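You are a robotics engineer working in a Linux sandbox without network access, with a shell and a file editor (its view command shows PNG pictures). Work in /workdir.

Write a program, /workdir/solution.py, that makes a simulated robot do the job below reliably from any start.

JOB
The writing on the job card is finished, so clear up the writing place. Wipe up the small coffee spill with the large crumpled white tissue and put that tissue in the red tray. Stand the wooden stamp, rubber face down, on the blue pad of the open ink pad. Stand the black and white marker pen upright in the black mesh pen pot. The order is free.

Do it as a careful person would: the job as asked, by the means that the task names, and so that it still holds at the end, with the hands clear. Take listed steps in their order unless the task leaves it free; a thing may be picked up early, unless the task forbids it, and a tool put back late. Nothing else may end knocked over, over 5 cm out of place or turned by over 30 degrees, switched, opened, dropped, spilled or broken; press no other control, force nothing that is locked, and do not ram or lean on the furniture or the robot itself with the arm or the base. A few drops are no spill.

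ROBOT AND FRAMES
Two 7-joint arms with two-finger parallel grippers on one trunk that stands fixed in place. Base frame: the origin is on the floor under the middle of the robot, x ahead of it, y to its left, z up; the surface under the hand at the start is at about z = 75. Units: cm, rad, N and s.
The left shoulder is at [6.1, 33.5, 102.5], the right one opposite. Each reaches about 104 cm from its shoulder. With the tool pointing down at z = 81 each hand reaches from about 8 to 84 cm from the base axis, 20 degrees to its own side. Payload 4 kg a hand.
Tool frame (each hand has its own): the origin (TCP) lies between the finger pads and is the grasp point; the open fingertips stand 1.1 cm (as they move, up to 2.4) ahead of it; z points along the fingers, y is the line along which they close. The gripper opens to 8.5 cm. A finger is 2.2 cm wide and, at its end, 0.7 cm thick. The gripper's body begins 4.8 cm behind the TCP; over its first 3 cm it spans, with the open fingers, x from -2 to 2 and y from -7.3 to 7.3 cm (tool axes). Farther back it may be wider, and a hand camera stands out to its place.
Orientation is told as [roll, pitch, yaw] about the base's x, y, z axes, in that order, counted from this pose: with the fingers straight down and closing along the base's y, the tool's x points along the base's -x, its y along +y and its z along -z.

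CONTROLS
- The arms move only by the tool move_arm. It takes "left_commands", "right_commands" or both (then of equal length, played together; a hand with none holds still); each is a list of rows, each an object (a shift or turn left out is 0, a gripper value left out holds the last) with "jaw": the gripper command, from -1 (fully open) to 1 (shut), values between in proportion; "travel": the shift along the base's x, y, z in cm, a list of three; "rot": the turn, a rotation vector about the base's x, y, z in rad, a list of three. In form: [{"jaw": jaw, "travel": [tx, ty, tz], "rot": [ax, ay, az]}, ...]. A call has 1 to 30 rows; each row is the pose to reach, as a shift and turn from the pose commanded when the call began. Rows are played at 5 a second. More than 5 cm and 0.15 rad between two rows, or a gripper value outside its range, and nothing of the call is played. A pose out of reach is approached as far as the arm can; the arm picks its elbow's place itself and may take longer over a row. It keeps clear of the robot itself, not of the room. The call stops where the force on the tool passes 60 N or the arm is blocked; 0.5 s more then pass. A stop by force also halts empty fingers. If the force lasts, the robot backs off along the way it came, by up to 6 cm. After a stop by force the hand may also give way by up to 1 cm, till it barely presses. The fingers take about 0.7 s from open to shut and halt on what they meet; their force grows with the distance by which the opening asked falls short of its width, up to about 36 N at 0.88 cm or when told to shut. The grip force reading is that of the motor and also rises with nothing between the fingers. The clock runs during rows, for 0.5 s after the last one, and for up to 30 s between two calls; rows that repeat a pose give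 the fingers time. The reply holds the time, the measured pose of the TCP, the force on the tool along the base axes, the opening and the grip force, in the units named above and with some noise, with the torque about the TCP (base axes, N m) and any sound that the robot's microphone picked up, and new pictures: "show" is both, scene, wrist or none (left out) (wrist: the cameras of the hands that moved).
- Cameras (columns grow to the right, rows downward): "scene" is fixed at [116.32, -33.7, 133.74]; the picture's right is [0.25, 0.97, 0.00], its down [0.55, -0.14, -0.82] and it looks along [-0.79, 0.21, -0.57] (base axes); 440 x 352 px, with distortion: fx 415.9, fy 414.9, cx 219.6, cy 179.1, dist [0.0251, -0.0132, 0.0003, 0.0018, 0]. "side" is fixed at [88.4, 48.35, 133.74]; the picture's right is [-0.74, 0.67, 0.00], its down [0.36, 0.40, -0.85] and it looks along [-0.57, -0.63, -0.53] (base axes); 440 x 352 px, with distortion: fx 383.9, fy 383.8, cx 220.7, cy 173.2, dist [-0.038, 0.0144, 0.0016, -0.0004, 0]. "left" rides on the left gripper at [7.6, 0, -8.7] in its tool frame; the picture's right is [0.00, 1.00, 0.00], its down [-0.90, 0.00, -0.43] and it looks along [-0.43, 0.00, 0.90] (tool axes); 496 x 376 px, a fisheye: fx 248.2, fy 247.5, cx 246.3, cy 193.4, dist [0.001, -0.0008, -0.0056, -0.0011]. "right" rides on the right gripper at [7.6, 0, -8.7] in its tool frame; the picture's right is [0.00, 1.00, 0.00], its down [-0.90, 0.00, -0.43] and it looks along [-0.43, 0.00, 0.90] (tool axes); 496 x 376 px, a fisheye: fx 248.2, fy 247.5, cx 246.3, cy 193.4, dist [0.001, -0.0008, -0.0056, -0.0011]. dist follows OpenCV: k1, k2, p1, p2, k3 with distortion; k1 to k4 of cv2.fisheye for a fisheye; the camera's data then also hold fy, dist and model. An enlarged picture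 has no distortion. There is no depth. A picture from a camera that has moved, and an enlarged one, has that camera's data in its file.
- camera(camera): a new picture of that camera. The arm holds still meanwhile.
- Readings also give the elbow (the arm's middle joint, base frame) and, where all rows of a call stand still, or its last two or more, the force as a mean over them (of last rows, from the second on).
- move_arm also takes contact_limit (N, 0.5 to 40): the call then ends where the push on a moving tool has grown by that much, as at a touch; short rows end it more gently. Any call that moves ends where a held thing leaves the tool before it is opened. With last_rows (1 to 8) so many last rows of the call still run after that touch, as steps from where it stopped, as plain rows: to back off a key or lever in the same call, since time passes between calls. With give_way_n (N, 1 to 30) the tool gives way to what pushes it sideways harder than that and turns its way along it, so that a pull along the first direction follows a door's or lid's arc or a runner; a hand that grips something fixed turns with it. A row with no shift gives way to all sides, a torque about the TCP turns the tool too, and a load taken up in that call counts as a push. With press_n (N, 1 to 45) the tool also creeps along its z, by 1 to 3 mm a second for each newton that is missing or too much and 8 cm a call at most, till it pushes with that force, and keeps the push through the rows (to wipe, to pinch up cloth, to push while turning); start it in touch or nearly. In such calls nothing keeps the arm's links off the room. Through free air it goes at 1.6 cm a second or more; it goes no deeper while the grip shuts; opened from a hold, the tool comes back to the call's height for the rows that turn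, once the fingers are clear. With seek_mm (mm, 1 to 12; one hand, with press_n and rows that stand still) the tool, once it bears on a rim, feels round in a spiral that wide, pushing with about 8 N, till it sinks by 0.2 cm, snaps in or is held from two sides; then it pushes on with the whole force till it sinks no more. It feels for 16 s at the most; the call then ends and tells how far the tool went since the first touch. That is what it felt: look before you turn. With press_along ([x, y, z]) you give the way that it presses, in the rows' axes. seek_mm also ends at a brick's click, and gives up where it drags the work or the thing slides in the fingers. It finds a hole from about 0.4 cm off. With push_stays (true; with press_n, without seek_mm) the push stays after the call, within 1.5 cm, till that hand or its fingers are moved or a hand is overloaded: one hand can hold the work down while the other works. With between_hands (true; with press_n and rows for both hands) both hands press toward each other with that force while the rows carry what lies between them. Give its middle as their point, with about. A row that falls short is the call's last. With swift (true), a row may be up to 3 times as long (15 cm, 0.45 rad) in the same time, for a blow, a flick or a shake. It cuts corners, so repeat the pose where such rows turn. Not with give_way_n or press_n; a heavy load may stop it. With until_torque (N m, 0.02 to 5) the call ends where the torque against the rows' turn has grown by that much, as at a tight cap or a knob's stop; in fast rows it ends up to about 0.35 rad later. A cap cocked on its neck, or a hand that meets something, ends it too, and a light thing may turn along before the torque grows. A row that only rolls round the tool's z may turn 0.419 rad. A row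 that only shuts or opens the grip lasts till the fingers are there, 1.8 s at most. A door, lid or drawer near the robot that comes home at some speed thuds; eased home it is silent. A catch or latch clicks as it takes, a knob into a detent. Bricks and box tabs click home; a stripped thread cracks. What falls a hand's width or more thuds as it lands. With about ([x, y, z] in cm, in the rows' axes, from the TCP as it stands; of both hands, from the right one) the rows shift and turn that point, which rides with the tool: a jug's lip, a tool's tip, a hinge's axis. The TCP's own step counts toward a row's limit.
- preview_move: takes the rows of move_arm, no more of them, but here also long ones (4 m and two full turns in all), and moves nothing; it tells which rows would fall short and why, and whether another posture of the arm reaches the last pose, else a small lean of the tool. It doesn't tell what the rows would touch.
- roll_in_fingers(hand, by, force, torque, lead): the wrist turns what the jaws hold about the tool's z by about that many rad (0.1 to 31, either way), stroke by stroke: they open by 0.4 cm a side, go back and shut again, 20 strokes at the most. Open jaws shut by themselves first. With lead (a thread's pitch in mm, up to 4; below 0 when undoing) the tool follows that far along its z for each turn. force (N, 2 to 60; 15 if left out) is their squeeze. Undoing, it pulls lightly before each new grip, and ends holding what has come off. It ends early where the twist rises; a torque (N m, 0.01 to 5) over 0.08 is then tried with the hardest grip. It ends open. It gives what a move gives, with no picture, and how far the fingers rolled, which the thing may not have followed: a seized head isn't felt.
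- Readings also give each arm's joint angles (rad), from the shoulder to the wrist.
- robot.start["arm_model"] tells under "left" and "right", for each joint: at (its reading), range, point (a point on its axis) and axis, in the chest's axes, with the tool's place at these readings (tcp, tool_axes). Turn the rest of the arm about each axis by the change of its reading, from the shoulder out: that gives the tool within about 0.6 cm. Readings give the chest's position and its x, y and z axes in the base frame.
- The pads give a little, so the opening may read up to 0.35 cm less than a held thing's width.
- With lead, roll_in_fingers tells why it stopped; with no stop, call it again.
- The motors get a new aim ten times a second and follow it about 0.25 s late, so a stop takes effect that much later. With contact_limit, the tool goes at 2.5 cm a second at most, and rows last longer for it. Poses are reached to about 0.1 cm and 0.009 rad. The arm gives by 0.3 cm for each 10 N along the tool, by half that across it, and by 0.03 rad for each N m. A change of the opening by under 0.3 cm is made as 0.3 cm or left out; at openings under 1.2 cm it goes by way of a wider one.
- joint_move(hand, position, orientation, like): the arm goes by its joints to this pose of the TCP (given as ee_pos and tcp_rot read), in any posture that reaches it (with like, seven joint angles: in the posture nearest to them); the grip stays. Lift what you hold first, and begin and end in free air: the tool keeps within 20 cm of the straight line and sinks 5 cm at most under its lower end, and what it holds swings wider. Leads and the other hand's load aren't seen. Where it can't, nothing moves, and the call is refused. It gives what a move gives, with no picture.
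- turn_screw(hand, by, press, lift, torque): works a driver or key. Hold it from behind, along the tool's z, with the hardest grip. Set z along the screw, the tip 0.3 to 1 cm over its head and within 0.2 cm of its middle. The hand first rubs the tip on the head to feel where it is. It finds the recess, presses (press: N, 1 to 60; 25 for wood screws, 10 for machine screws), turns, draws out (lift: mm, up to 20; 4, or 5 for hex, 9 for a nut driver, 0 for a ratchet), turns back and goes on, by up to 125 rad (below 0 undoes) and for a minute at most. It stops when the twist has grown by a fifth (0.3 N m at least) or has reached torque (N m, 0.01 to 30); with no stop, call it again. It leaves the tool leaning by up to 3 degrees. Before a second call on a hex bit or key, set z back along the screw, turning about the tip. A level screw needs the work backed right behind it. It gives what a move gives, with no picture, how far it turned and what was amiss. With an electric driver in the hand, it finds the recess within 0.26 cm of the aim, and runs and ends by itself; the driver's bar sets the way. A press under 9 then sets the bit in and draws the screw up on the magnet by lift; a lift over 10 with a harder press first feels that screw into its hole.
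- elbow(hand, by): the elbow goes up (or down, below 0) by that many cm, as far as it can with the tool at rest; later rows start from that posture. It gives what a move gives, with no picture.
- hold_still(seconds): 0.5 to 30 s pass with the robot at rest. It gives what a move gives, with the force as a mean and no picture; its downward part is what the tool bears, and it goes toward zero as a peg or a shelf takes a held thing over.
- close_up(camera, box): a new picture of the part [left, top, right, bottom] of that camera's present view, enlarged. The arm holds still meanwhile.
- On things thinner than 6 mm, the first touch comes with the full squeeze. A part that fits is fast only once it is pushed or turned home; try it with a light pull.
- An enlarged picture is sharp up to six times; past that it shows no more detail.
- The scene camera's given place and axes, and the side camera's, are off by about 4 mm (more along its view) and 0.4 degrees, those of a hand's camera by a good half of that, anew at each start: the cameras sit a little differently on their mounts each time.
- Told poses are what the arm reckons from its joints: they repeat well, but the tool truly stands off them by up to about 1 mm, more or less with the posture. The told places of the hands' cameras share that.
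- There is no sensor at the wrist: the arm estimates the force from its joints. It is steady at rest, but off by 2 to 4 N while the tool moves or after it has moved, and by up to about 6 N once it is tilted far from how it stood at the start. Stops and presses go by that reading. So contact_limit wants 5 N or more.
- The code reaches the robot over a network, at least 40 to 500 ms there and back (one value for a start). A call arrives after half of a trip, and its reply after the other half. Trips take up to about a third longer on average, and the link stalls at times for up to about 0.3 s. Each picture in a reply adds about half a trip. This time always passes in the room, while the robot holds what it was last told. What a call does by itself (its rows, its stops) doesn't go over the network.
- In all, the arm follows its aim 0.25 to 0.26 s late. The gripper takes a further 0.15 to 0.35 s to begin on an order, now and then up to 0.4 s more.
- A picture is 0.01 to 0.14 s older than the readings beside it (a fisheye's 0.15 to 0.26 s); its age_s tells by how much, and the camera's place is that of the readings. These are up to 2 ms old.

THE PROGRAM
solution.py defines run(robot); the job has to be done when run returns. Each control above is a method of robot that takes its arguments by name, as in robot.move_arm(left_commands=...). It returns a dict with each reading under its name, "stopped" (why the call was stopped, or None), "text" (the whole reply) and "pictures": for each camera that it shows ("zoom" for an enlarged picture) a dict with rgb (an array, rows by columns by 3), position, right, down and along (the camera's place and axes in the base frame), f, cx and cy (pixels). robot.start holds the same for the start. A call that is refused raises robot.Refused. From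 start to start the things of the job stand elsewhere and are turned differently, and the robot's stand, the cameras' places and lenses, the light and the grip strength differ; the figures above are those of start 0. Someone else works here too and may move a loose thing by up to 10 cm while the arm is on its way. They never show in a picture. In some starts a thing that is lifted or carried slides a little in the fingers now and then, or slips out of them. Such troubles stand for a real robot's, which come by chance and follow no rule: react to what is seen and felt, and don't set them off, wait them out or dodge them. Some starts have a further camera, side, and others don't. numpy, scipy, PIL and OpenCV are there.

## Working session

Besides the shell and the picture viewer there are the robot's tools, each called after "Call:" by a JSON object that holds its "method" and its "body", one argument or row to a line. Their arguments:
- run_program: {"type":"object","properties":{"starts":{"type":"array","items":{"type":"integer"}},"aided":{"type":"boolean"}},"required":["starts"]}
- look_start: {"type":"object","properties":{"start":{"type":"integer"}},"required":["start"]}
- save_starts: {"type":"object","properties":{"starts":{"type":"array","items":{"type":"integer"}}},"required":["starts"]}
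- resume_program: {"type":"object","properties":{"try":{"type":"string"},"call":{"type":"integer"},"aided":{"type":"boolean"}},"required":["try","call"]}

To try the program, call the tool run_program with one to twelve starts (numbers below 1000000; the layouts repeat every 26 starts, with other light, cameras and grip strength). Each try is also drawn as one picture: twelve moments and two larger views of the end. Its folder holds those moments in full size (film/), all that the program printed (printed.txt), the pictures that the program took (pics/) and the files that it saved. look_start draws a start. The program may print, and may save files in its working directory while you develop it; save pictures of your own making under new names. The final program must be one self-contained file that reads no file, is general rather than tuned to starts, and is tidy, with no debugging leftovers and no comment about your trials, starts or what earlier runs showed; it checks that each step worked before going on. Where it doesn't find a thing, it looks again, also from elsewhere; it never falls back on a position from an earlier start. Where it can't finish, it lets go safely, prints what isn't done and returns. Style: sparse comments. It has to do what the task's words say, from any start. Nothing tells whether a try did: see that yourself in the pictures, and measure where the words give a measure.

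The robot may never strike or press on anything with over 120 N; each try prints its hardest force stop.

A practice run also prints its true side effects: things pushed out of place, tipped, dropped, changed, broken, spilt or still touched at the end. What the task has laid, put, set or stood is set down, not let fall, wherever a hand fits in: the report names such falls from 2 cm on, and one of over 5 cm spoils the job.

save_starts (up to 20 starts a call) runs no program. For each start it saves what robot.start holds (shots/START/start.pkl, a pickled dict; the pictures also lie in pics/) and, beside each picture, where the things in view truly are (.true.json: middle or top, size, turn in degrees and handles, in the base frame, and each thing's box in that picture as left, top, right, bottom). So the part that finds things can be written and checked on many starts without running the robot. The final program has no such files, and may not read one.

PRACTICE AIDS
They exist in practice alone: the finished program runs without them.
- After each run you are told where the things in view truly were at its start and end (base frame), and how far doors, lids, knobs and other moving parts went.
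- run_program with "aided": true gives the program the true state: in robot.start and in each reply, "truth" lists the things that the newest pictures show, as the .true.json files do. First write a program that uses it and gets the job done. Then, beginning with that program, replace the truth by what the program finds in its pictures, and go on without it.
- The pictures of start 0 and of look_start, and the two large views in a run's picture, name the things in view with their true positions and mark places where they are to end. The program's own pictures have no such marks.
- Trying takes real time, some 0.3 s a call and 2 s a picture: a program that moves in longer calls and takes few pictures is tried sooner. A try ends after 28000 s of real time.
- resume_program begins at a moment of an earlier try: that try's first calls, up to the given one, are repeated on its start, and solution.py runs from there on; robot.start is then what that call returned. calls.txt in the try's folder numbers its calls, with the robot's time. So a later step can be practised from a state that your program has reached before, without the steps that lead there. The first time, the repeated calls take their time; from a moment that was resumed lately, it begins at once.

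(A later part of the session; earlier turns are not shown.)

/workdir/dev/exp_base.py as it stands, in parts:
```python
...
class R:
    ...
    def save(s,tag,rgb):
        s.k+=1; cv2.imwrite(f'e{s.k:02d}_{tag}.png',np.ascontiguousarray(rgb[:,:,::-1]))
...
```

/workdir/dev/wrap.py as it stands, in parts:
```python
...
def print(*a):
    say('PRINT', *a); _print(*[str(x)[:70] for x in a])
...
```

View /workdir/runs/044_start49/film.png

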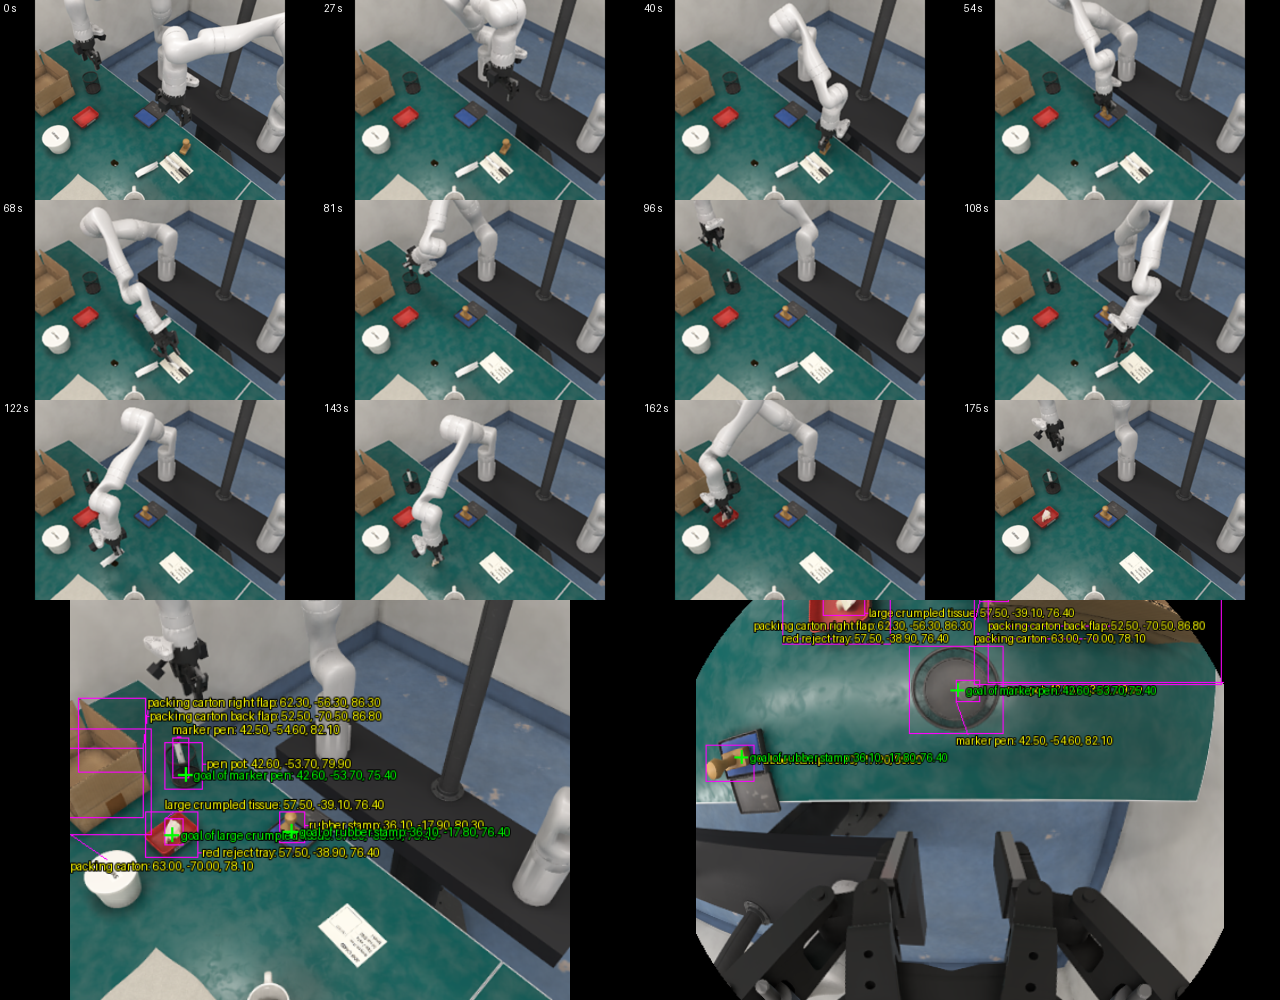

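Call:
{"method": "run_program", "body": {
  "starts": [200,201,202,203,204,205,206,207,208,209,210,211]
}}

```text
start 200: the program ran to its end; ended at 203 s after 74 calls; force stops 0; side effects: none; picture: runs/045_start200/film.png
truly, at the start (base frame, cm): large crumpled tissue middle [55.1, -1.9, 76.3], its own corners [[60.7, -2.3, 77.1], [57.2, -3.1, 75.4], [50.2, -0.5, 75.0], [49.9, -0.5, 77.1]], 29% lying open; reject tray top [57.1, -28.3, 75.4], turned 69.0 degrees; rubber stamp middle [35.0, 0.5, 78.9], turned -85.0 degrees; ink pad top [38.2, -23.0, 76.4], turned 43.0 degrees; marker pen middle [45.0, 6.0, 75.9], turned 90.0 degrees; pen pot top [39.9, -42.1, 75.4], turned 90.0 degrees; job card middle [45.0, 6.0, 75.0], turned -94.0 degrees; pen pot middle [39.9, -42.1, 79.9], turned 90.0 degrees; packing carton right flap middle [62.3, -61.4, 86.3], turned to 5.0 degrees (shut -90.0, open 60.0); mug middle [69.0, 6.0, 79.7], turned -130.0 degrees; flask cup middle [74.0, 20.0, 98.2], turned 90.0 degrees; red reject tray middle [57.1, -28.3, 76.4], turned 69.0 degrees; vacuum flask middle [74.0, 20.0, 87.6], turned 90.0 degrees; white tub lid middle [75.0, -40.0, 82.9], turned 90.0 degrees; ink pad middle [35.7, -20.3, 75.8], turned 43.0 degrees; packing carton back flap middle [52.5, -75.6, 86.8], turned to 4.0 degrees (shut -90.0, open 60.0)
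truly, at the end (base frame, cm): large crumpled tissue middle [57.5, -28.6, 76.0], its own corners [[58.3, -28.6, 75.5], [57.2, -27.7, 75.6], [56.6, -28.4, 75.4], [58.0, -32.2, 76.3]], 13% lying open; reject tray top [57.1, -28.3, 75.4], turned 68.0 degrees; rubber stamp middle [38.1, -23.0, 80.3], turned -140.0 degrees; ink pad top [38.2, -22.9, 76.4], turned 43.0 degrees; marker pen middle [39.8, -42.9, 82.1], turned -107.0 degrees; pen pot top [39.9, -42.1, 75.4], turned 90.0 degrees; packing carton right flap middle [62.3, -61.4, 86.3], turned to 5.0 degrees (shut -90.0, open 60.0); pen pot middle [39.9, -42.1, 79.9], turned 90.0 degrees; white tub lid middle [75.0, -40.0, 82.9], turned 90.0 degrees; red reject tray middle [57.1, -28.3, 76.4], turned 68.0 degrees; white parts tub middle [75.0, -40.0, 79.0], turned 90.0 degrees; packing carton back flap middle [52.5, -75.6, 86.8], turned to 4.0 degrees (shut -90.0, open 60.0); ink pad middle [35.7, -20.3, 75.8], turned 43.0 degrees; packing carton front flap middle [73.7, -74.4, 86.7], turned to 6.0 degrees (shut -90.0, open 60.0); packing carton middle [63.0, -75.0, 78.1], turned 93.0 degrees; clear clip base middle [59.0, 50.1, 75.6], turned 78.0 degrees
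truly, parts that move: packing carton right flap turns from -90 (shut) to 60 (open) degrees: 5 at the start, 5 to 5 on the way, 5 at the end; packing carton back flap turns from -90 (shut) to 60 (open) degrees: 4 at the start, 4 to 4 on the way, 4 at the end; clip thumb lever turns from 0 (shut) to 8 (open) degrees: -0 at the start, -0 to -0 on the way, -0 at the end; clip thumb lever turns from 0 (shut) to 8 (open) degrees: -0 at the start, -0 to -0 on the way, -0 at the end; clip thumb lever turns from 0 (shut) to 8 (open) degrees: -0 at the start, -0 to -0 on the way, -0 at the end; packing carton front flap turns from -90 (shut) to 60 (open) degrees: 6 at the start, 6 to 6 on the way, 6 at the end
The writing place is cleared.

start 201: the program ran to its end; ended at 354 s after 137 calls; force stops 0; side effects: none; picture: runs/045_start201/film.png
truly, at the start (base frame, cm): large crumpled tissue middle [55.1, 8.1, 76.3], its own corners [[60.7, 7.7, 77.1], [57.2, 6.9, 75.4], [50.2, 9.5, 75.0], [49.9, 9.5, 77.1]], 29% lying open; reject tray top [57.8, -30.0, 75.4], turned -136.0 degrees; rubber stamp middle [34.6, 7.8, 78.9], turned 50.0 degrees; ink pad top [31.7, -27.9, 76.4], turned 2.0 degrees; marker pen middle [45.0, 16.0, 75.9], turned 90.0 degrees; pen pot top [43.7, -41.8, 75.4], turned -5.0 degrees; packing carton right flap middle [62.3, -51.4, 86.3], turned to 5.0 degrees (shut -90.0, open 60.0); pen pot middle [43.7, -41.8, 79.9], turned -5.0 degrees; red reject tray middle [57.8, -30.0, 76.4], turned -136.0 degrees; white tub lid middle [75.0, -30.0, 82.9], turned 90.0 degrees; packing carton back flap middle [52.5, -65.6, 86.8], turned to 4.0 degrees (shut -90.0, open 60.0); flask cup middle [74.0, 30.0, 98.2], turned 90.0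 degrees; ink pad middle [31.6, -24.3, 75.8], turned 2.0 degrees; white parts tub middle [75.0, -30.0, 79.0], turned 90.0 degrees; mug middle [69.0, 16.0, 79.7], turned -130.0 degrees; job card middle [45.0, 16.0, 75.0], turned -94.0 degrees
truly, at the end (base frame, cm): large crumpled tissue middle [58.1, -30.4, 75.8], its own corners [[58.4, -28.6, 75.4], [57.7, -29.6, 75.4], [56.6, -30.9, 75.4], [58.7, -33.5, 77.2]], 15% lying open; reject tray top [57.8, -30.0, 75.4], turned -136.0 degrees; rubber stamp middle [31.4, -28.1, 80.3], turned -180.0 degrees; ink pad top [31.7, -27.9, 76.4], turned 2.0 degrees; marker pen middle [43.8, -42.7, 82.1], turned -86.0 degrees; pen pot top [43.7, -41.8, 75.4], turned -5.0 degrees; pen pot middle [43.7, -41.8, 79.9], turned -5.0 degrees; packing carton back flap middle [52.5, -65.6, 86.8], turned to 4.0 degrees (shut -90.0, open 60.0); packing carton right flap middle [62.3, -51.4, 86.3], turned to 5.0 degrees (shut -90.0, open 60.0); ink pad middle [31.6, -24.3, 75.8], turned 2.0 degrees; red reject tray middle [57.8, -30.0, 76.4], turned -136.0 degrees; packing carton middle [63.0, -65.0, 78.1], turned 93.0 degrees; clear clip base middle [59.2, 50.9, 75.6], turned -3.0 degrees; packing carton front flap middle [73.7, -64.4, 86.7], turned to 6.0 degrees (shut -90.0, open 60.0); clear clip base middle [59.0, 60.1, 75.6], turned 78.0 degrees; clear clip base middle [59.6, 48.1, 75.7], turned 179.0 degrees
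truly, parts that move: packing carton right flap turns from -90 (shut) to 60 (open) degrees: 5 at the start, 5 to 5 on the way, 5 at the end; packing carton back flap turns from -90 (shut) to 60 (open) degrees: 4 at the start, 4 to 4 on the way, 4 at the end; packing carton front flap turns from -90 (shut) to 60 (open) degrees: 6 at the start, 6 to 6 on the way, 6 at the end; packing carton left flap turns from -90 (shut) to 60 (open) degrees: 7 at the start, 7 to 7 on the way, 7 at the end
Setback: stopped in row 4 (right hand): the held thing left the tool; the commanded pose is now the measured one
Setback: stopped in row 1 (right hand): the held thing left the tool; the commanded pose is now the measured one
Setback: stopped in row 3 (right hand): the held thing left the tool; the commanded pose is now the measured one
Setback: stopped in row 3 (right hand): the held thing left the tool; the commanded pose is now the measured one
Setback: stopped in row 12 (right hand): the held thing left the tool; the commanded pose is now the measured one
Setback: the arm fell short of its aim
The writing place is cleared.

start 202: the program ran to its end; ended at 199 s after 76 calls; force stops 0; side effects: none; picture: runs/045_start202/film.png
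truly, at the start (base frame, cm): large crumpled tissue middle [55.1, -1.9, 76.3], its own corners [[60.7, -2.3, 77.1], [57.2, -3.1, 75.4], [50.2, -0.5, 75.0], [49.9, -0.4, 77.1]], 29% lying open; reject tray top [61.9, -32.3, 75.4], turned -84.0 degrees; rubber stamp middle [39.6, -4.8, 78.9], turned 69.0 degrees; ink pad top [37.3, -16.5, 76.4], turned 114.0 degrees; marker pen middle [45.0, 6.0, 75.9], turned 90.0 degrees; pen pot top [37.9, -51.9, 75.4], turned -76.0 degrees; job card middle [45.0, 6.0, 75.0], turned -94.0 degrees; mug middle [69.0, 6.0, 79.7], turned -130.0 degrees; flask cup middle [74.0, 20.0, 98.2], turned 90.0 degrees; ink pad middle [34.0, -18.0, 75.8], turned 114.0 degrees; vacuum flask middle [74.0, 20.0, 87.6], turned 90.0 degrees; pen pot middle [37.9, -51.9, 79.9], turned -76.0 degrees; red reject tray middle [61.9, -32.3, 76.4], turned -84.0 degrees; packing carton right flap middle [62.3, -61.3, 86.3], turned to 5.0 degrees (shut -90.0, open 60.0); white tub lid middle [75.0, -40.0, 82.9], turned 90.0 degrees; clear clip base middle [59.6, 38.1, 75.7], turned 179.0 degrees
truly, at the end (base frame, cm): large crumpled tissue middle [61.8, -31.7, 75.7], its own corners [[62.5, -33.5, 75.5], [61.8, -32.2, 75.4], [62.3, -31.0, 75.4], [59.8, -28.8, 76.2]], 14% lying open; reject tray top [61.9, -32.3, 75.4], turned -84.0 degrees; rubber stamp middle [37.2, -16.2, 80.3], turned 113.0 degrees; ink pad top [37.3, -16.5, 76.4], turned 114.0 degrees; marker pen middle [37.7, -52.6, 82.1], turned -111.0 degrees; pen pot top [37.9, -51.9, 75.4], turned -76.0 degrees; pen pot middle [37.9, -51.9, 79.9], turned -76.0 degrees; packing carton back flap middle [52.5, -75.5, 86.8], turned to 4.0 degrees (shut -90.0, open 60.0); packing carton right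 flap middle [62.3, -61.3, 86.3], turned to 5.0 degrees (shut -90.0, open 60.0); clear clip base middle [59.0, 50.1, 75.6], turned 78.0 degrees; clip thumb lever middle [57.7, 63.6, 75.8], turned to -0.0 degrees (shut 0.0, open 8.0); clear clip base middle [60.9, 48.5, 75.7], turned -86.0 degrees; clear clip base middle [59.2, 41.0, 75.6], turned -3.0 degrees; clear clip base middle [61.1, 45.1, 75.7], turned -21.0 degrees; clear clip base middle [63.1, 50.1, 75.6], turned 143.0 degrees; clip thumb lever middle [57.7, 67.9, 75.8], turned to -0.0 degrees (shut 0.0, open 8.0)
truly, parts that move: packing carton right flap turns from -90 (shut) to 60 (open) degrees: 5 at the start, 5 to 5 on the way, 5 at the end; clip thumb lever turns from 0 (shut) to 8 (open) degrees: -0 at the start, -0 to -0 on the way, -0 at the end; clip thumb lever turns from 0 (shut) to 8 (open) degrees: -0 at the start, -0 to -0 on the way, -0 at the end; clip thumb lever turns from 0 (shut) to 8 (open) degrees: -0 at the start, -0 to -0 on the way, -0 at the end; packing carton back flap turns from -90 (shut) to 60 (open) degrees: 4 at the start, 4 to 4 on the way, 4 at the end; packing carton front flap turns from -90 (shut) to 60 (open) degrees: 6 at the start, 6 to 6 on the way, 6 at the end; packing carton left flap turns from -90 (shut) to 60 (open) degrees: 7 at the start, 7 to 7 on the way, 7 at the end
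The writing place is cleared.

start 203: the program ran to its end; ended at 161 s after 65 calls; force stops 0; side effects: none; picture: runs/045_start203/film.png
truly, at the start (base frame, cm): large crumpled tissue middle [55.1, 8.1, 76.3], its own corners [[60.7, 7.7, 77.1], [57.2, 6.9, 75.4], [50.2, 9.5, 75.0], [49.9, 9.6, 77.1]], 29% lying open; reject tray top [48.8, -3.9, 75.4], turned -6.0 degrees; rubber stamp middle [30.9, -8.1, 78.9], turned 143.0 degrees; ink pad top [34.1, -29.0, 76.4], turned 19.0 degrees; marker pen middle [45.0, 16.0, 75.9], turned 90.0 degrees; pen pot top [45.4, -45.6, 75.4], turned -75.0 degrees; ink pad middle [32.9, -25.6, 75.8], turned 19.0 degrees; pen pot middle [45.4, -45.6, 79.9], turned -75.0 degrees; packing carton right flap middle [62.3, -51.3, 86.3], turned to 5.0 degrees (shut -90.0, open 60.0); job card middle [45.0, 16.0, 75.0], turned -94.0 degrees; white tub lid middle [75.0, -30.0, 82.9], turned 90.0 degrees; red reject tray middle [48.8, -3.9, 76.4], turned -6.0 degrees; flask cup middle [74.0, 30.0, 98.2], turned 90.0 degrees; white parts tub middle [75.0, -30.0, 79.0], turned 90.0 degrees; mug middle [69.0, 16.0, 79.7], turned -130.0 degrees; vacuum flask middle [74.0, 30.0, 87.6], turned 90.0 degrees
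truly, at the end (base frame, cm): large crumpled tissue middle [48.9, -3.8, 76.5], its own corners [[51.5, -2.9, 76.0], [49.7, -3.2, 75.4], [47.9, -3.1, 75.4], [45.6, -4.9, 78.4]], 12% lying open; reject tray top [48.8, -3.9, 75.4], turned -6.0 degrees; rubber stamp middle [34.6, -28.8, 80.3], turned -161.0 degrees; ink pad top [34.1, -29.0, 76.4], turned 19.0 degrees; marker pen middle [45.5, -46.4, 82.1], turned -94.0 degrees; pen pot top [45.4, -45.6, 75.4], turned -75.0 degrees; pen pot middle [45.4, -45.6, 79.9], turned -75.0 degrees; packing carton right flap middle [62.3, -51.3, 86.3], turned to 5.0 degrees (shut -90.0, open 60.0); packing carton back flap middle [52.5, -65.5, 86.8], turned to 4.0 degrees (shut -90.0, open 60.0); ink pad middle [32.9, -25.6, 75.8], turned 19.0 degrees; packing carton middle [63.0, -65.0, 78.1], turned 93.0 degrees; clear clip base middle [59.2, 51.0, 75.6], turned -3.0 degrees; clear clip base middle [59.0, 60.1, 75.6], turned 78.0 degrees; clear clip base middle [59.6, 48.1, 75.7], turned 179.0 degrees; clear clip base middle [61.1, 55.1, 75.7], turned -21.0 degrees; white tub lid middle [75.0, -30.0, 82.9], turned 90.0 degrees
truly, parts that move: packing carton right flap turns from -90 (shut) to 60 (open) degrees: 5 at the start, 5 to 5 on the way, 5 at the end; packing carton back flap turns from -90 (shut) to 60 (open) degrees: 4 at the start, 4 to 4 on the way, 4 at the end; packing carton front flap turns from -90 (shut) to 60 (open) degrees: 6 at the start, 6 to 6 on the way, 6 at the end; packing carton left flap turns from -90 (shut) to 60 (open) degrees: 7 at the start, 7 to 7 on the way, 7 at the end
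The writing place is cleared.

start 204: the program ran to its end; ended at 242 s after 82 calls; force stops 0; side effects: none; picture: runs/045_start204/film.png
truly, at the start (base frame, cm): large crumpled tissue middle [55.1, -1.9, 76.3], its own corners [[60.7, -2.3, 77.1], [57.2, -3.1, 75.4], [50.2, -0.5, 75.0], [49.9, -0.4, 77.1]], 29% lying open; reject tray top [59.0, -44.5, 75.4], turned 85.0 degrees; rubber stamp middle [34.2, -0.9, 78.9], turned 100.0 degrees; ink pad top [35.3, -22.4, 76.4], turned 13.0 degrees; marker pen middle [45.0, 6.0, 75.9], turned 90.0 degrees; pen pot top [45.4, -43.7, 75.4], turned 123.0 degrees; pen pot middle [45.4, -43.7, 79.9], turned 123.0 degrees; job card middle [45.0, 6.0, 75.0], turned -94.0 degrees; packing carton right flap middle [62.3, -61.3, 86.3], turned to 5.0 degrees (shut -90.0, open 60.0); ink pad middle [34.5, -18.9, 75.8], turned 13.0 degrees; red reject tray middle [59.0, -44.5, 76.4], turned 85.0 degrees; white tub lid middle [75.0, -40.0, 82.9], turned 90.0 degrees; packing carton back flap middle [52.5, -75.5, 86.8], turned to 4.0 degrees (shut -90.0, open 60.0); mug middle [69.0, 6.0, 79.7], turned -130.0 degrees; white parts tub middle [75.0, -40.0, 79.0], turned 90.0 degrees; flask cup middle [74.0, 20.0, 98.2], turned 90.0 degrees
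truly, at the end (base frame, cm): large crumpled tissue middle [58.5, -44.2, 75.6], its own corners [[58.3, -42.5, 75.6], [58.2, -43.4, 75.4], [57.5, -45.6, 75.4], [60.4, -47.0, 76.2]], 14% lying open; reject tray top [58.6, -44.4, 75.4], turned 84.0 degrees; rubber stamp middle [35.4, -22.4, 80.3], turned 13.0 degrees; ink pad top [35.3, -22.4, 76.4], turned 13.0 degrees; marker pen middle [45.4, -44.2, 82.1], turned -94.0 degrees; pen pot top [45.4, -43.7, 75.4], turned 123.0 degrees; packing carton right flap middle [62.3, -61.3, 86.3], turned to 5.0 degrees (shut -90.0, open 60.0); white tub lid middle [75.0, -40.0, 82.9], turned 90.0 degrees; red reject tray middle [58.6, -44.4, 76.4], turned 84.0 degrees; pen pot middle [45.4, -43.7, 79.9], turned 123.0 degrees; white parts tub middle [75.0, -40.0, 79.0], turned 90.0 degrees; packing carton back flap middle [52.5, -75.5, 86.8], turned to 4.0 degrees (shut -90.0, open 60.0); packing carton front flap middle [73.7, -74.4, 86.7], turned to 6.0 degrees (shut -90.0, open 60.0); packing carton middle [63.0, -75.0, 78.1], turned 93.0 degrees; ink pad middle [34.5, -18.9, 75.8], turned 13.0 degrees; clear clip base middle [59.0, 50.1, 75.6], turned 78.0 degrees
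truly, parts that move: packing carton right flap turns from -90 (shut) to 60 (open) degrees: 5 at the start, 5 to 5 on the way, 5 at the end; packing carton back flap turns from -90 (shut) to 60 (open) degrees: 4 at the start, 4 to 4 on the way, 4 at the end; clip thumb lever turns from 0 (shut) to 8 (open) degrees: -0 at the start, -0 to -0 on the way, -0 at the end; clip thumb lever turns from 0 (shut) to 8 (open) degrees: -0 at the start, -0 to -0 on the way, -0 at the end; clip thumb lever turns from 0 (shut) to 8 (open) degrees: -0 at the start, -0 to -0 on the way, -0 at the end; packing carton front flap turns from -90 (shut) to 60 (open) degrees: 6 at the start, 6 to 6 on the way, 6 at the end; packing carton left flap turns from -90 (shut) to 60 (open) degrees: 7 at the start, 7 to 7 on the way, 7 at the end
The writing place is cleared.

start 205: the program ran to its end; ended at 227 s after 81 calls; force stops 0; side effects: none; picture: runs/045_start205/film.png
truly, at the start (base frame, cm): large crumpled tissue middle [55.1, 3.1, 76.3], its own corners [[60.7, 2.7, 77.1], [57.2, 1.9, 75.4], [50.2, 4.5, 75.0], [49.9, 4.6, 77.1]], 29% lying open; reject tray top [57.5, -38.9, 75.4], turned -178.0 degrees; rubber stamp middle [35.6, 8.0, 78.9], turned -166.0 degrees; ink pad top [36.1, -17.8, 76.4], turned 93.0 degrees; marker pen middle [45.0, 11.0, 75.9], turned 90.0 degrees; pen pot top [42.6, -53.7, 75.4], turned -170.0 degrees; packing carton right flap middle [62.3, -56.3, 86.3], turned to 5.0 degrees (shut -90.0, open 60.0); pen pot middle [42.6, -53.7, 79.9], turned -170.0 degrees; red reject tray middle [57.5, -38.9, 76.4], turned -178.0 degrees; packing carton back flap middle [52.5, -70.5, 86.8], turned to 4.0 degrees (shut -90.0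, open 60.0); white tub lid middle [75.0, -35.0, 82.9], turned 90.0 degrees; white parts tub middle [75.0, -35.0, 79.0], turned 90.0 degrees; job card middle [45.0, 11.0, 75.0], turned -94.0 degrees; packing carton front flap middle [73.7, -69.4, 86.7], turned to 6.0 degrees (shut -90.0, open 60.0); flask cup middle [74.0, 25.0, 98.2], turned 90.0 degrees; packing carton middle [63.0, -70.0, 78.1], turned 93.0 degrees
truly, at the end (base frame, cm): large crumpled tissue middle [57.6, -38.9, 76.2], its own corners [[59.7, -38.6, 75.4], [58.1, -39.0, 76.1], [57.1, -38.6, 75.4], [54.3, -40.1, 78.3]], 14% lying open; reject tray top [57.5, -38.9, 75.4], turned -178.0 degrees; rubber stamp middle [35.9, -17.9, 80.3], turned -87.0 degrees; ink pad top [36.1, -17.8, 76.4], turned 93.0 degrees; marker pen middle [42.6, -54.1, 82.1], turned -77.0 degrees; pen pot top [42.6, -53.7, 75.4], turned -170.0 degrees; pen pot middle [42.6, -53.7, 79.9], turned -170.0 degrees; packing carton back flap middle [52.5, -70.5, 86.8], turned to 4.0 degrees (shut -90.0, open 60.0); packing carton right flap middle [62.3, -56.3, 86.3], turned to 5.0 degrees (shut -90.0, open 60.0); red reject tray middle [57.5, -38.9, 76.4], turned -178.0 degrees; packing carton middle [63.0, -70.0, 78.1], turned 93.0 degrees; clear clip base middle [59.0, 55.1, 75.6], turned 78.0 degrees; clear clip base middle [59.2, 46.0, 75.6], turned -3.0 degrees; clear clip base middle [60.9, 53.5, 75.7], turned -86.0 degrees; clear clip base middle [61.1, 50.1, 75.7], turned -21.0 degrees; clear clip base middle [59.6, 43.1, 75.7], turned 179.0 degrees
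truly, parts that move: packing carton right flap turns from -90 (shut) to 60 (open) degrees: 5 at the start, 5 to 5 on the way, 5 at the end; packing carton back flap turns from -90 (shut) to 60 (open) degrees: 4 at the start, 4 to 4 on the way, 4 at the end; packing carton front flap turns from -90 (shut) to 60 (open) degrees: 6 at the start, 6 to 6 on the way, 6 at the end; packing carton left flap turns from -90 (shut) to 60 (open) degrees: 7 at the start, 7 to 7 on the way, 7 at the end
Setback: stopped in row 5 (right hand): the held thing left the tool; the commanded pose is now the measured one
The writing place is cleared.

start 206: the program ran to its end; ended at 205 s after 74 calls; force stops 0; side effects: none; picture: runs/045_start206/film.png
truly, at the start (base frame, cm): large crumpled tissue middle [50.1, -1.9, 76.3], its own corners [[55.7, -2.3, 77.1], [52.2, -3.1, 75.4], [45.2, -0.5, 75.0], [44.9, -0.5, 77.1]], 29% lying open; reject tray top [52.5, -47.3, 75.4], turned 49.0 degrees; rubber stamp middle [24.4, -15.9, 78.9], turned -31.0 degrees; ink pad top [37.0, -13.7, 76.4], turned -111.0 degrees; marker pen middle [40.0, 6.0, 75.9], turned 90.0 degrees; pen pot top [26.0, -29.6, 75.4], turned 172.0 degrees; packing carton right flap middle [57.3, -61.4, 86.3], turned to 5.0 degrees (shut -90.0, open 60.0); packing carton back flap middle [47.5, -75.6, 86.8], turned to 4.0 degrees (shut -90.0, open 60.0); job card middle [40.0, 6.0, 75.0], turned -94.0 degrees; red reject tray middle [52.5, -47.3, 76.4], turned 49.0 degrees; ink pad middle [40.4, -15.0, 75.8], turned -111.0 degrees; packing carton front flap middle [68.7, -74.4, 86.7], turned to 6.0 degrees (shut -90.0, open 60.0); packing carton middle [58.0, -75.0, 78.1], turned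 93.0 degrees; white tub lid middle [70.0, -40.0, 82.9], turned 90.0 degrees; mug middle [64.0, 6.0, 79.7], turned -130.0 degrees; packing carton left flap middle [58.7, -88.8, 86.3], turned to 7.0 degrees (shut -90.0, open 60.0)
truly, at the end (base frame, cm): large crumpled tissue middle [53.4, -48.1, 75.8], its own corners [[54.4, -46.2, 75.4], [53.0, -47.3, 75.4], [51.6, -48.9, 75.5], [53.6, -51.5, 76.9]], 15% lying open; reject tray top [52.5, -47.3, 75.4], turned 49.0 degrees; rubber stamp middle [37.7, -13.8, 80.3], turned -108.0 degrees; ink pad top [37.0, -13.7, 76.4], turned -111.0 degrees; marker pen middle [25.9, -30.4, 82.1], turned -123.0 degrees; pen pot top [26.0, -29.6, 75.4], turned 172.0 degrees; ink pad middle [40.4, -15.0, 75.8], turned -111.0 degrees; pen pot middle [26.0, -29.6, 79.9], turned 172.0 degrees; job card middle [40.0, 6.0, 75.0], turned -94.0 degrees; clear clip base middle [54.0, 50.1, 75.6], turned 78.0 degrees; clip thumb lever middle [52.7, 63.6, 75.8], turned to -0.0 degrees (shut 0.0, open 8.0); clear clip base middle [55.9, 48.4, 75.7], turned -86.0 degrees; clear clip base middle [54.2, 40.9, 75.6], turned -3.0 degrees; clear clip base middle [56.1, 45.1, 75.7], turned -21.0 degrees; clear clip base middle [58.2, 50.0, 75.6], turned 143.0 degrees; red reject tray middle [52.5, -47.3, 76.4], turned 49.0 degrees
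truly, parts that move: packing carton right flap turns from -90 (shut) to 60 (open) degrees: 5 at the start, 5 to 5 on the way, 5 at the end; packing carton back flap turns from -90 (shut) to 60 (open) degrees: 4 at the start, 4 to 4 on the way, 4 at the end; packing carton front flap turns from -90 (shut) to 60 (open) degrees: 6 at the start, 6 to 6 on the way, 6 at the end; packing carton left flap turns from -90 (shut) to 60 (open) degrees: 7 at the start, 7 to 7 on the way, 7 at the end; clip thumb lever turns from 0 (shut) to 8 (open) degrees: -0 at the start, -0 to -0 on the way, -0 at the end
The writing place is cleared.

start 207: the program ran to its end; ended at 228 s after 88 calls; force stops 0; side effects: none; picture: runs/045_start207/film.png
truly, at the start (base frame, cm): large crumpled tissue middle [55.1, 3.1, 76.3], its own corners [[60.7, 2.7, 77.1], [57.2, 1.9, 75.4], [50.2, 4.5, 75.0], [49.9, 4.6, 77.1]], 29% lying open; reject tray top [48.5, -16.5, 75.4], turned -71.0 degrees; rubber stamp middle [36.9, 14.0, 78.9], turned 76.0 degrees; ink pad top [33.8, -18.7, 76.4], turned -1.0 degrees; marker pen middle [45.0, 11.0, 75.9], turned 90.0 degrees; pen pot top [59.2, -48.9, 75.4], turned -73.0 degrees; flask cup middle [74.0, 25.0, 98.2], turned 90.0 degrees; job card middle [45.0, 11.0, 75.0], turned -94.0 degrees; packing carton right flap middle [62.3, -56.3, 86.3], turned to 5.0 degrees (shut -90.0, open 60.0); pen pot middle [59.2, -48.9, 79.9], turned -73.0 degrees; mug middle [69.0, 11.0, 79.7], turned -130.0 degrees; vacuum flask middle [74.0, 25.0, 87.6], turned 90.0 degrees; white tub lid middle [75.0, -35.0, 82.9], turned 90.0 degrees; white parts tub middle [75.0, -35.0, 79.0], turned 90.0 degrees; red reject tray middle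 [48.5, -16.5, 76.4], turned -71.0 degrees; packing carton back flap middle [52.5, -70.5, 86.8], turned to 4.0 degrees (shut -90.0, open 60.0)
truly, at the end (base frame, cm): large crumpled tissue middle [48.3, -16.6, 75.7], its own corners [[48.8, -18.4, 75.4], [48.4, -17.2, 75.6], [48.4, -15.3, 75.5], [45.1, -14.6, 76.3]], 16% lying open; reject tray top [48.5, -16.5, 75.4], turned -71.0 degrees; rubber stamp middle [34.0, -18.7, 80.3], turned 1.0 degrees; ink pad top [33.8, -18.7, 76.4], turned -1.0 degrees; marker pen middle [59.3, -49.3, 82.1], turned -91.0 degrees; pen pot top [59.2, -48.9, 75.4], turned -73.0 degrees; packing carton right flap middle [62.3, -56.3, 86.3], turned to 5.0 degrees (shut -90.0, open 60.0); packing carton back flap middle [52.5, -70.5, 86.8], turned to 4.0 degrees (shut -90.0, open 60.0); pen pot middle [59.2, -48.9, 79.9], turned -73.0 degrees; packing carton middle [63.0, -70.0, 78.1], turned 93.0 degrees; packing carton front flap middle [73.7, -69.4, 86.7], turned to 6.0 degrees (shut -90.0, open 60.0); packing carton left flap middle [63.8, -83.8, 86.3], turned to 7.0 degrees (shut -90.0, open 60.0); white tub lid middle [75.0, -35.0, 82.9], turned 90.0 degrees; white parts tub middle [75.0, -35.0, 79.0], turned 90.0 degrees; clear clip base middle [59.0, 55.1, 75.6], turned 78.0 degrees; clear clip base middle [59.2, 46.0, 75.6], turned -3.0 degrees
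truly, parts that move: packing carton right flap turns from -90 (shut) to 60 (open) degrees: 5 at the start, 5 to 5 on the way, 5 at the end; packing carton back flap turns from -90 (shut) to 60 (open) degrees: 4 at the start, 4 to 4 on the way, 4 at the end; packing carton front flap turns from -90 (shut) to 60 (open) degrees: 6 at the start, 6 to 6 on the way, 6 at the end; packing carton left flap turns from -90 (shut) to 60 (open) degrees: 7 at the start, 7 to 7 on the way, 7 at the end
Setback: stopped in row 1 (right hand): the held thing left the tool; the commanded pose is now the measured one
The writing place is cleared.

start 208: the program ran to its end; ended at 191 s after 75 calls; force stops 0; side effects: none; picture: runs/045_start208/film.png
truly, at the start (base frame, cm): large crumpled tissue middle [60.1, 3.2, 76.3], its own corners [[65.7, 2.7, 77.1], [62.2, 1.9, 75.4], [55.2, 4.5, 75.0], [54.9, 4.6, 77.1]], 29% lying open; reject tray top [64.0, -39.2, 75.4], turned 0.0 degrees; rubber stamp middle [37.5, 11.5, 78.9], turned 76.0 degrees; ink pad top [50.3, -18.5, 76.4], turned 100.0 degrees; marker pen middle [50.0, 11.0, 75.9], turned 90.0 degrees; pen pot top [49.4, -41.0, 75.4], turned 133.0 degrees; pen pot middle [49.4, -41.0, 79.9], turned 133.0 degrees; job card middle [50.0, 11.0, 75.0], turned -94.0 degrees; flask cup middle [79.0, 25.0, 98.2], turned 90.0 degrees; ink pad middle [46.7, -19.1, 75.8], turned 100.0 degrees; mug middle [74.0, 11.0, 79.7], turned -130.0 degrees; vacuum flask middle [79.0, 25.0, 87.6], turned 90.0 degrees; red reject tray middle [64.0, -39.2, 76.4], turned 0.0 degrees; packing carton right flap middle [67.3, -56.3, 86.3], turned to 5.0 degrees (shut -90.0, open 60.0); white tub lid middle [80.0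, -35.0, 82.9], turned 90.0 degrees; white parts tub middle [80.0, -35.0, 79.0], turned 90.0 degrees
truly, at the end (base frame, cm): large crumpled tissue middle [64.3, -40.2, 75.9], its own corners [[66.5, -39.9, 75.4], [65.0, -39.4, 75.4], [62.4, -39.5, 75.4], [61.1, -42.1, 76.3]], 16% lying open; reject tray top [64.0, -39.2, 75.4], turned 0.0 degrees; rubber stamp middle [50.2, -18.4, 80.3], turned 101.0 degrees; ink pad top [50.3, -18.5, 76.4], turned 100.0 degrees; marker pen middle [49.5, -41.9, 82.1], turned -94.0 degrees; pen pot top [49.4, -41.0, 75.4], turned 133.0 degrees; pen pot middle [49.4, -41.0, 79.9], turned 133.0 degrees; packing carton right flap middle [67.3, -56.3, 86.3], turned to 5.0 degrees (shut -90.0, open 60.0); red reject tray middle [64.0, -39.2, 76.4], turned 0.0 degrees; ink pad middle [46.7, -19.1, 75.8], turned 100.0 degrees; packing carton back flap middle [57.5, -70.5, 86.8], turned to 4.0 degrees (shut -90.0, open 60.0); white tub lid middle [80.0, -35.0, 82.9], turned 90.0 degrees; clear clip base middle [64.0, 55.1, 75.6], turned 78.0 degrees; clear clip base middle [64.2, 46.0, 75.6], turned -3.0 degrees
truly, parts that move: packing carton right flap turns from -90 (shut) to 60 (open) degrees: 5 at the start, 5 to 5 on the way, 5 at the end; packing carton back flap turns from -90 (shut) to 60 (open) degrees: 4 at the start, 4 to 4 on the way, 4 at the end; packing carton front flap turns from -90 (shut) to 60 (open) degrees: 6 at the start, 6 to 6 on the way, 6 at the end; packing carton left flap turns from -90 (shut) to 60 (open) degrees: 7 at the start, 7 to 7 on the way, 7 at the end
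The writing place is cleared.

start 209: the program ran to its end; ended at 216 s after 73 calls; force stops 0; side effects: none; picture: runs/045_start209/film.png
truly, at the start (base frame, cm): large crumpled tissue middle [55.1, 3.1, 76.3], its own corners [[60.7, 2.7, 77.1], [57.2, 1.9, 75.4], [50.2, 4.5, 75.0], [49.9, 4.6, 77.1]], 29% lying open; reject tray top [62.7, -47.6, 75.4], turned -6.0 degrees; rubber stamp middle [31.5, -12.2, 78.9], turned 178.0 degrees; ink pad top [43.9, -21.8, 76.4], turned 0.0 degrees; marker pen middle [45.0, 11.0, 75.9], turned 90.0 degrees; pen pot top [38.8, -37.9, 75.4], turned 33.0 degrees; packing carton right flap middle [62.3, -56.3, 86.3], turned to 5.0 degrees (shut -90.0, open 60.0); pen pot middle [38.8, -37.9, 79.9], turned 33.0 degrees; packing carton back flap middle [52.5, -70.5, 86.8], turned to 4.0 degrees (shut -90.0, open 60.0); flask cup middle [74.0, 25.0, 98.2], turned 90.0 degrees; red reject tray middle [62.7, -47.6, 76.4], turned -6.0 degrees; mug middle [69.0, 11.0, 79.7], turned -130.0 degrees; job card middle [45.0, 11.0, 75.0], turned -94.0 degrees; white tub lid middle [75.0, -35.0, 82.9], turned 90.0 degrees; vacuum flask middle [74.0, 25.0, 87.6], turned 90.0 degrees; ink pad middle [43.9, -18.2, 75.8], turned 0.0 degrees
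truly, at the end (base frame, cm): large crumpled tissue middle [62.8, -49.1, 75.9], its own corners [[64.6, -47.9, 75.4], [62.9, -48.6, 75.4], [61.0, -48.7, 75.8], [61.0, -51.0, 77.6]], 13% lying open; reject tray top [62.7, -47.6, 75.4], turned -6.0 degrees; rubber stamp middle [43.9, -21.7, 80.3], turned -179.0 degrees; ink pad top [43.9, -21.8, 76.4], turned 0.0 degrees; marker pen middle [38.3, -38.6, 82.1], turned -140.0 degrees; pen pot top [38.8, -37.9, 75.4], turned 33.0 degrees; pen pot middle [38.8, -37.9, 79.9], turned 33.0 degrees; ink pad middle [43.9, -18.2, 75.8], turned 0.0 degrees; packing carton right flap middle [62.3, -56.3, 86.3], turned to 5.0 degrees (shut -90.0, open 60.0); red reject tray middle [62.7, -47.6, 76.4], turned -6.0 degrees; packing carton back flap middle [52.5, -70.5, 86.8], turned to 4.0 degrees (shut -90.0, open 60.0); clear clip base middle [59.0, 55.1, 75.6], turned 78.0 degrees; clear clip base middle [59.2, 46.0, 75.6], turned -3.0 degrees; clear clip base middle [60.9, 53.5, 75.7], turned -86.0 degrees; clear clip base middle [61.1, 50.1, 75.7], turned -21.0 degrees; clear clip base middle [59.6, 43.1, 75.7], turned 179.0 degrees
truly, parts that move: packing carton right flap turns from -90 (shut) to 60 (open) degrees: 5 at the start, 5 to 5 on the way, 5 at the end; packing carton back flap turns from -90 (shut) to 60 (open) degrees: 4 at the start, 4 to 4 on the way, 4 at the end; packing carton front flap turns from -90 (shut) to 60 (open) degrees: 6 at the start, 6 to 6 on the way, 6 at the end; packing carton left flap turns from -90 (shut) to 60 (open) degrees: 7 at the start, 7 to 7 on the way, 7 at the end
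The writing place is cleared.

start 210: the program ran to its end; ended at 215 s after 74 calls; force stops 0; side effects: none; picture: runs/045_start210/film.png
truly, at the start (base frame, cm): large crumpled tissue middle [50.1, 3.1, 76.3], its own corners [[55.7, 2.7, 77.1], [52.2, 1.9, 75.4], [45.2, 4.5, 75.0], [44.9, 4.5, 77.1]], 29% lying open; reject tray top [48.3, -42.0, 75.4], turned -4.0 degrees; rubber stamp middle [32.4, 0.8, 78.9], turned -62.0 degrees; ink pad top [30.1, -19.5, 76.4], turned -47.0 degrees; marker pen middle [40.0, 11.0, 75.9], turned 90.0 degrees; pen pot top [53.2, -22.4, 75.4], turned 2.0 degrees; flask cup middle [69.0, 25.0, 98.2], turned 90.0 degrees; packing carton right flap middle [57.3, -56.4, 86.3], turned to 5.0 degrees (shut -90.0, open 60.0); mug middle [64.0, 11.0, 79.7], turned -130.0 degrees; vacuum flask middle [69.0, 25.0, 87.6], turned 90.0 degrees; red reject tray middle [48.3, -42.0, 76.4], turned -4.0 degrees; job card middle [40.0, 11.0, 75.0], turned -94.0 degrees; white tub lid middle [70.0, -35.0, 82.9], turned 90.0 degrees; pen pot middle [53.2, -22.4, 79.9], turned 2.0 degrees; packing carton back flap middle [47.5, -70.6, 86.8], turned to 4.0 degrees (shut -90.0, open 60.0); white parts tub middle [70.0, -35.0, 79.0], turned 90.0 degrees
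truly, at the end (base frame, cm): large crumpled tissue middle [48.1, -42.2, 76.0], its own corners [[44.8, -44.1, 75.4], [47.0, -41.7, 76.0], [49.5, -42.0, 75.4], [48.6, -41.4, 75.4]], 13% lying open; reject tray top [48.3, -42.0, 75.4], turned -4.0 degrees; rubber stamp middle [30.1, -19.6, 80.3], turned -48.0 degrees; ink pad top [30.1, -19.5, 76.4], turned -47.0 degrees; marker pen middle [53.3, -23.3, 82.1], turned -96.0 degrees; pen pot top [53.2, -22.4, 75.4], turned 2.0 degrees; white tub lid middle [70.0, -35.0, 82.9], turned 90.0 degrees; pen pot middle [53.2, -22.4, 79.9], turned 2.0 degrees; packing carton right flap middle [57.3, -56.4, 86.3], turned to 5.0 degrees (shut -90.0, open 60.0); red reject tray middle [48.3, -42.0, 76.4], turned -4.0 degrees; white parts tub middle [70.0, -35.0, 79.0], turned 90.0 degrees; ink pad middle [32.7, -17.0, 75.8], turned -47.0 degrees; packing carton back flap middle [47.5, -70.6, 86.8], turned to 4.0 degrees (shut -90.0, open 60.0); clear clip base middle [54.0, 55.1, 75.6], turned 78.0 degrees; clear clip base middle [54.2, 45.9, 75.6], turned -3.0 degrees; packing carton front flap middle [68.7, -69.4, 86.7], turned to 6.0 degrees (shut -90.0, open 60.0)
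truly, parts that move: packing carton right flap turns from -90 (shut) to 60 (open) degrees: 5 at the start, 5 to 5 on the way, 5 at the end; packing carton back flap turns from -90 (shut) to 60 (open) degrees: 4 at the start, 4 to 4 on the way, 4 at the end; packing carton front flap turns from -90 (shut) to 60 (open) degrees: 6 at the start, 6 to 6 on the way, 6 at the end; packing carton left flap turns from -90 (shut) to 60 (open) degrees: 7 at the start, 7 to 7 on the way, 7 at the end
The writing place is cleared.

start 211: the program ran to its end; ended at 177 s after 66 calls; force stops 0; side effects: none; picture: runs/045_start211/film.png
truly, at the start (base frame, cm): large crumpled tissue middle [60.1, 3.2, 76.3], its own corners [[65.7, 2.7, 77.1], [62.2, 1.9, 75.4], [55.2, 4.5, 75.0], [54.9, 4.6, 77.1]], 29% lying open; reject tray top [59.7, -41.5, 75.4], turned 77.0 degrees; rubber stamp middle [38.2, -8.0, 78.9], turned -43.0 degrees; ink pad top [36.2, -25.0, 76.4], turned -88.0 degrees; marker pen middle [50.0, 11.0, 75.9], turned 90.0 degrees; pen pot top [43.2, -44.5, 75.4], turned -154.0 degrees; pen pot middle [43.2, -44.5, 79.9], turned -154.0 degrees; packing carton right flap middle [67.3, -56.3, 86.3], turned to 5.0 degrees (shut -90.0, open 60.0); job card middle [50.0, 11.0, 75.0], turned -94.0 degrees; red reject tray middle [59.7, -41.5, 76.4], turned 77.0 degrees; flask cup middle [79.0, 25.0, 98.2], turned 90.0 degrees; packing carton back flap middle [57.5, -70.5, 86.8], turned to 4.0 degrees (shut -90.0, open 60.0); mug middle [74.0, 11.0, 79.7], turned -130.0 degrees; vacuum flask middle [79.0, 25.0, 87.6], turned 90.0 degrees; ink pad middle [39.8, -24.9, 75.8], turned -88.0 degrees; white tub lid middle [80.0, -35.0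, 82.9], turned 90.0 degrees
truly, at the end (base frame, cm): large crumpled tissue middle [58.8, -41.7, 75.9], its own corners [[60.0, -43.8, 75.4], [59.3, -42.0, 75.4], [59.7, -40.3, 75.4], [56.4, -39.4, 78.0]], 18% lying open; reject tray top [59.7, -41.5, 75.4], turned 77.0 degrees; rubber stamp middle [36.2, -25.1, 80.3], turned -88.0 degrees; ink pad top [36.2, -25.0, 76.4], turned -88.0 degrees; marker pen middle [43.3, -44.9, 82.1], turned -97.0 degrees; pen pot top [43.2, -44.5, 75.4], turned -154.0 degrees; pen pot middle [43.2, -44.5, 79.9], turned -154.0 degrees; ink pad middle [39.8, -24.9, 75.8], turned -88.0 degrees; packing carton back flap middle [57.5, -70.5, 86.8], turned to 4.0 degrees (shut -90.0, open 60.0); red reject tray middle [59.7, -41.5, 76.4], turned 77.0 degrees; packing carton right flap middle [67.3, -56.3, 86.3], turned to 5.0 degrees (shut -90.0, open 60.0); clear clip base middle [64.0, 55.1, 75.6], turned 78.0 degrees; clear clip base middle [64.2, 46.0, 75.6], turned -3.0 degrees
truly, parts that move: packing carton right flap turns from -90 (shut) to 60 (open) degrees: 5 at the start, 5 to 5 on the way, 5 at the end; packing carton back flap turns from -90 (shut) to 60 (open) degrees: 4 at the start, 4 to 4 on the way, 4 at the end; packing carton front flap turns from -90 (shut) to 60 (open) degrees: 6 at the start, 6 to 6 on the way, 6 at the end; packing carton left flap turns from -90 (shut) to 60 (open) degrees: 7 at the start, 7 to 7 on the way, 7 at the end
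The writing place is cleared.
```

```bash
cd /workdir/runs && python3 - <<'E'
from PIL import Image, ImageDraw
import glob
rows=[]
S=range(200,212)
W,H=440,352
im=Image.new('RGB',(4*W,3*H))
im0=Image.new('RGB',(4*W,3*H))
for i,s in enumerate(S):
    f=sorted(glob.glob(f'045_start{s}/film/*.png'))
    for sheet,ff in ((im,f[-1]),(im0,f[0])):
        a=Image.open(ff).convert('RGB').resize((W,H))
        ImageDraw.Draw(a).text((4,4),f'{s} {ff.split("/")[-1]}',fill='yellow')
        sheet.paste(a,((i%4)*W,(i//4)*H))
im.save('/workdir/dev/end045.png'); im0.save('/workdir/dev/beg045.png')
print(Image.open(f[-1]).size)
E
cat 045_start201/calls.txt | cut -c1-140 | head -150; cat 045_start201/printed.txt
```

```text
(640, 400)
1 4.7 s move_arm
2 6.0 s move_arm
3 21.9 s joint_move
4 23.3 s move_arm
5 26.5 s move_arm
6 29.5 s move_arm
7 32.6 s preview_move
8 35.2 s move_arm
9 39.2 s move_arm
10 40.4 s move_arm
11 43.1 s move_arm
12 45.6 s move_arm
13 47.0 s move_arm
14 47.3 s preview_move
15 48.6 s move_arm
16 49.8 s move_arm
17 51.2 s move_arm
18 54.6 s move_arm
19 58.3 s move_arm
20 58.9 s preview_move
21 62.3 s move_arm
22 66.3 s move_arm
23 67.5 s move_arm
24 70.1 s move_arm
25 72.8 s move_arm
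26 74.2 s move_arm
27 74.5 s preview_move
28 81.3 s move_arm
29 86.2 s move_arm
30 87.5 s move_arm
31 90.4 s move_arm
32 91.8 s move_arm
33 93.9 s move_arm
34 95.8 s move_arm
35 98.9 s move_arm
36 99.5 s preview_move
37 105.3 s move_arm
38 109.6 s move_arm
39 111.0 s move_arm
40 113.8 s move_arm
41 116.1 s move_arm
42 117.5 s move_arm
43 117.8 s preview_move
44 118.7 s move_arm
45 119.9 s move_arm
46 121.2 s move_arm
47 125.8 s move_arm
48 129.0 s move_arm
49 133.2 s move_arm
50 134.1 s preview_move
51 137.2 s move_arm
52 141.6 s move_arm
53 143.1 s move_arm
54 145.8 s move_arm
55 148.3 s move_arm
56 149.7 s move_arm
57 150.9 s move_arm
58 152.2 s move_arm
59 156.9 s move_arm
60 159.9 s move_arm
61 164.1 s move_arm
62 165.0 s preview_move
63 168.1 s move_arm
64 172.5 s move_arm
65 174.1 s move_arm
66 176.8 s move_arm
67 179.2 s move_arm
68 180.6 s move_arm
69 181.8 s move_arm
70 183.2 s move_arm
71 187.9 s move_arm
72 190.9 s move_arm
73 195.2 s move_arm
74 196.2 s preview_move
75 199.3 s move_arm
76 203.7 s move_arm
77 205.3 s move_arm
78 208.0 s move_arm
79 210.4 s move_arm
80 211.7 s move_arm
81 212.0 s preview_move
82 218.1 s move_arm
83 219.7 s move_arm
84 222.6 s move_arm
85 223.8 s move_arm
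86 225.1 s move_arm
87 227.8 s move_arm
88 231.0 s move_arm
89 234.5 s move_arm
90 236.5 s preview_move
91 236.8 s preview_move
92 237.0 s preview_move
93 237.3 s preview_move
94 237.5 s preview_move
95 237.8 s preview_move
96 238.0 s preview_move
97 238.2 s preview_move
98 238.5 s preview_move
99 238.7 s preview_move
100 241.5 s move_arm
101 245.6 s move_arm
102 246.9 s move_arm
103 249.5 s move_arm
104 252.2 s move_arm
105 253.6 s move_arm
106 256.6 s move_arm
107 258.3 s move_arm
108 264.5 s move_arm
109 271.4 s move_arm
110 277.6 s move_arm
111 278.5 s move_arm
112 279.7 s move_arm
113 280.6 s move_arm
114 287.7 s move_arm
115 289.1 s move_arm
116 294.7 s move_arm
117 296.4 s move_arm
118 303.2 s move_arm
119 309.9 s move_arm
120 316.8 s move_arm
121 318.2 s move_arm
122 318.6 s preview_move
123 320.9 s move_arm
124 321.4 s preview_move
125 325.7 s move_arm
126 326.3 s preview_move
127 330.3 s move_arm
128 332.5 s move_arm
129 337.7 s move_arm
130 340.2 s move_arm
131 343.4 s move_arm
132 345.7 s move_arm
133 348.8 s move_arm
134 351.7 s move_arm
135 353.4 s move_arm
Setback: stopped in row 4 (right hand): the held thing left the tool; the commanded pose is now the measured one
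Setback: stopped in row 1 (right hand): the held thing left the tool; the commanded pose is now the measured one
Setback: stopped in row 3 (right hand): the held thing left the tool; the commanded pose is now the measured one
Setback: stopped in row 3 (right hand): the held thing left the tool; the commanded pose is now the measured one
Setback: stopped in row 12 (right hand): the held thing left the tool; the commanded pose is now the measured one
Setback: the arm fell short of its aim
The writing place is cleared.
```

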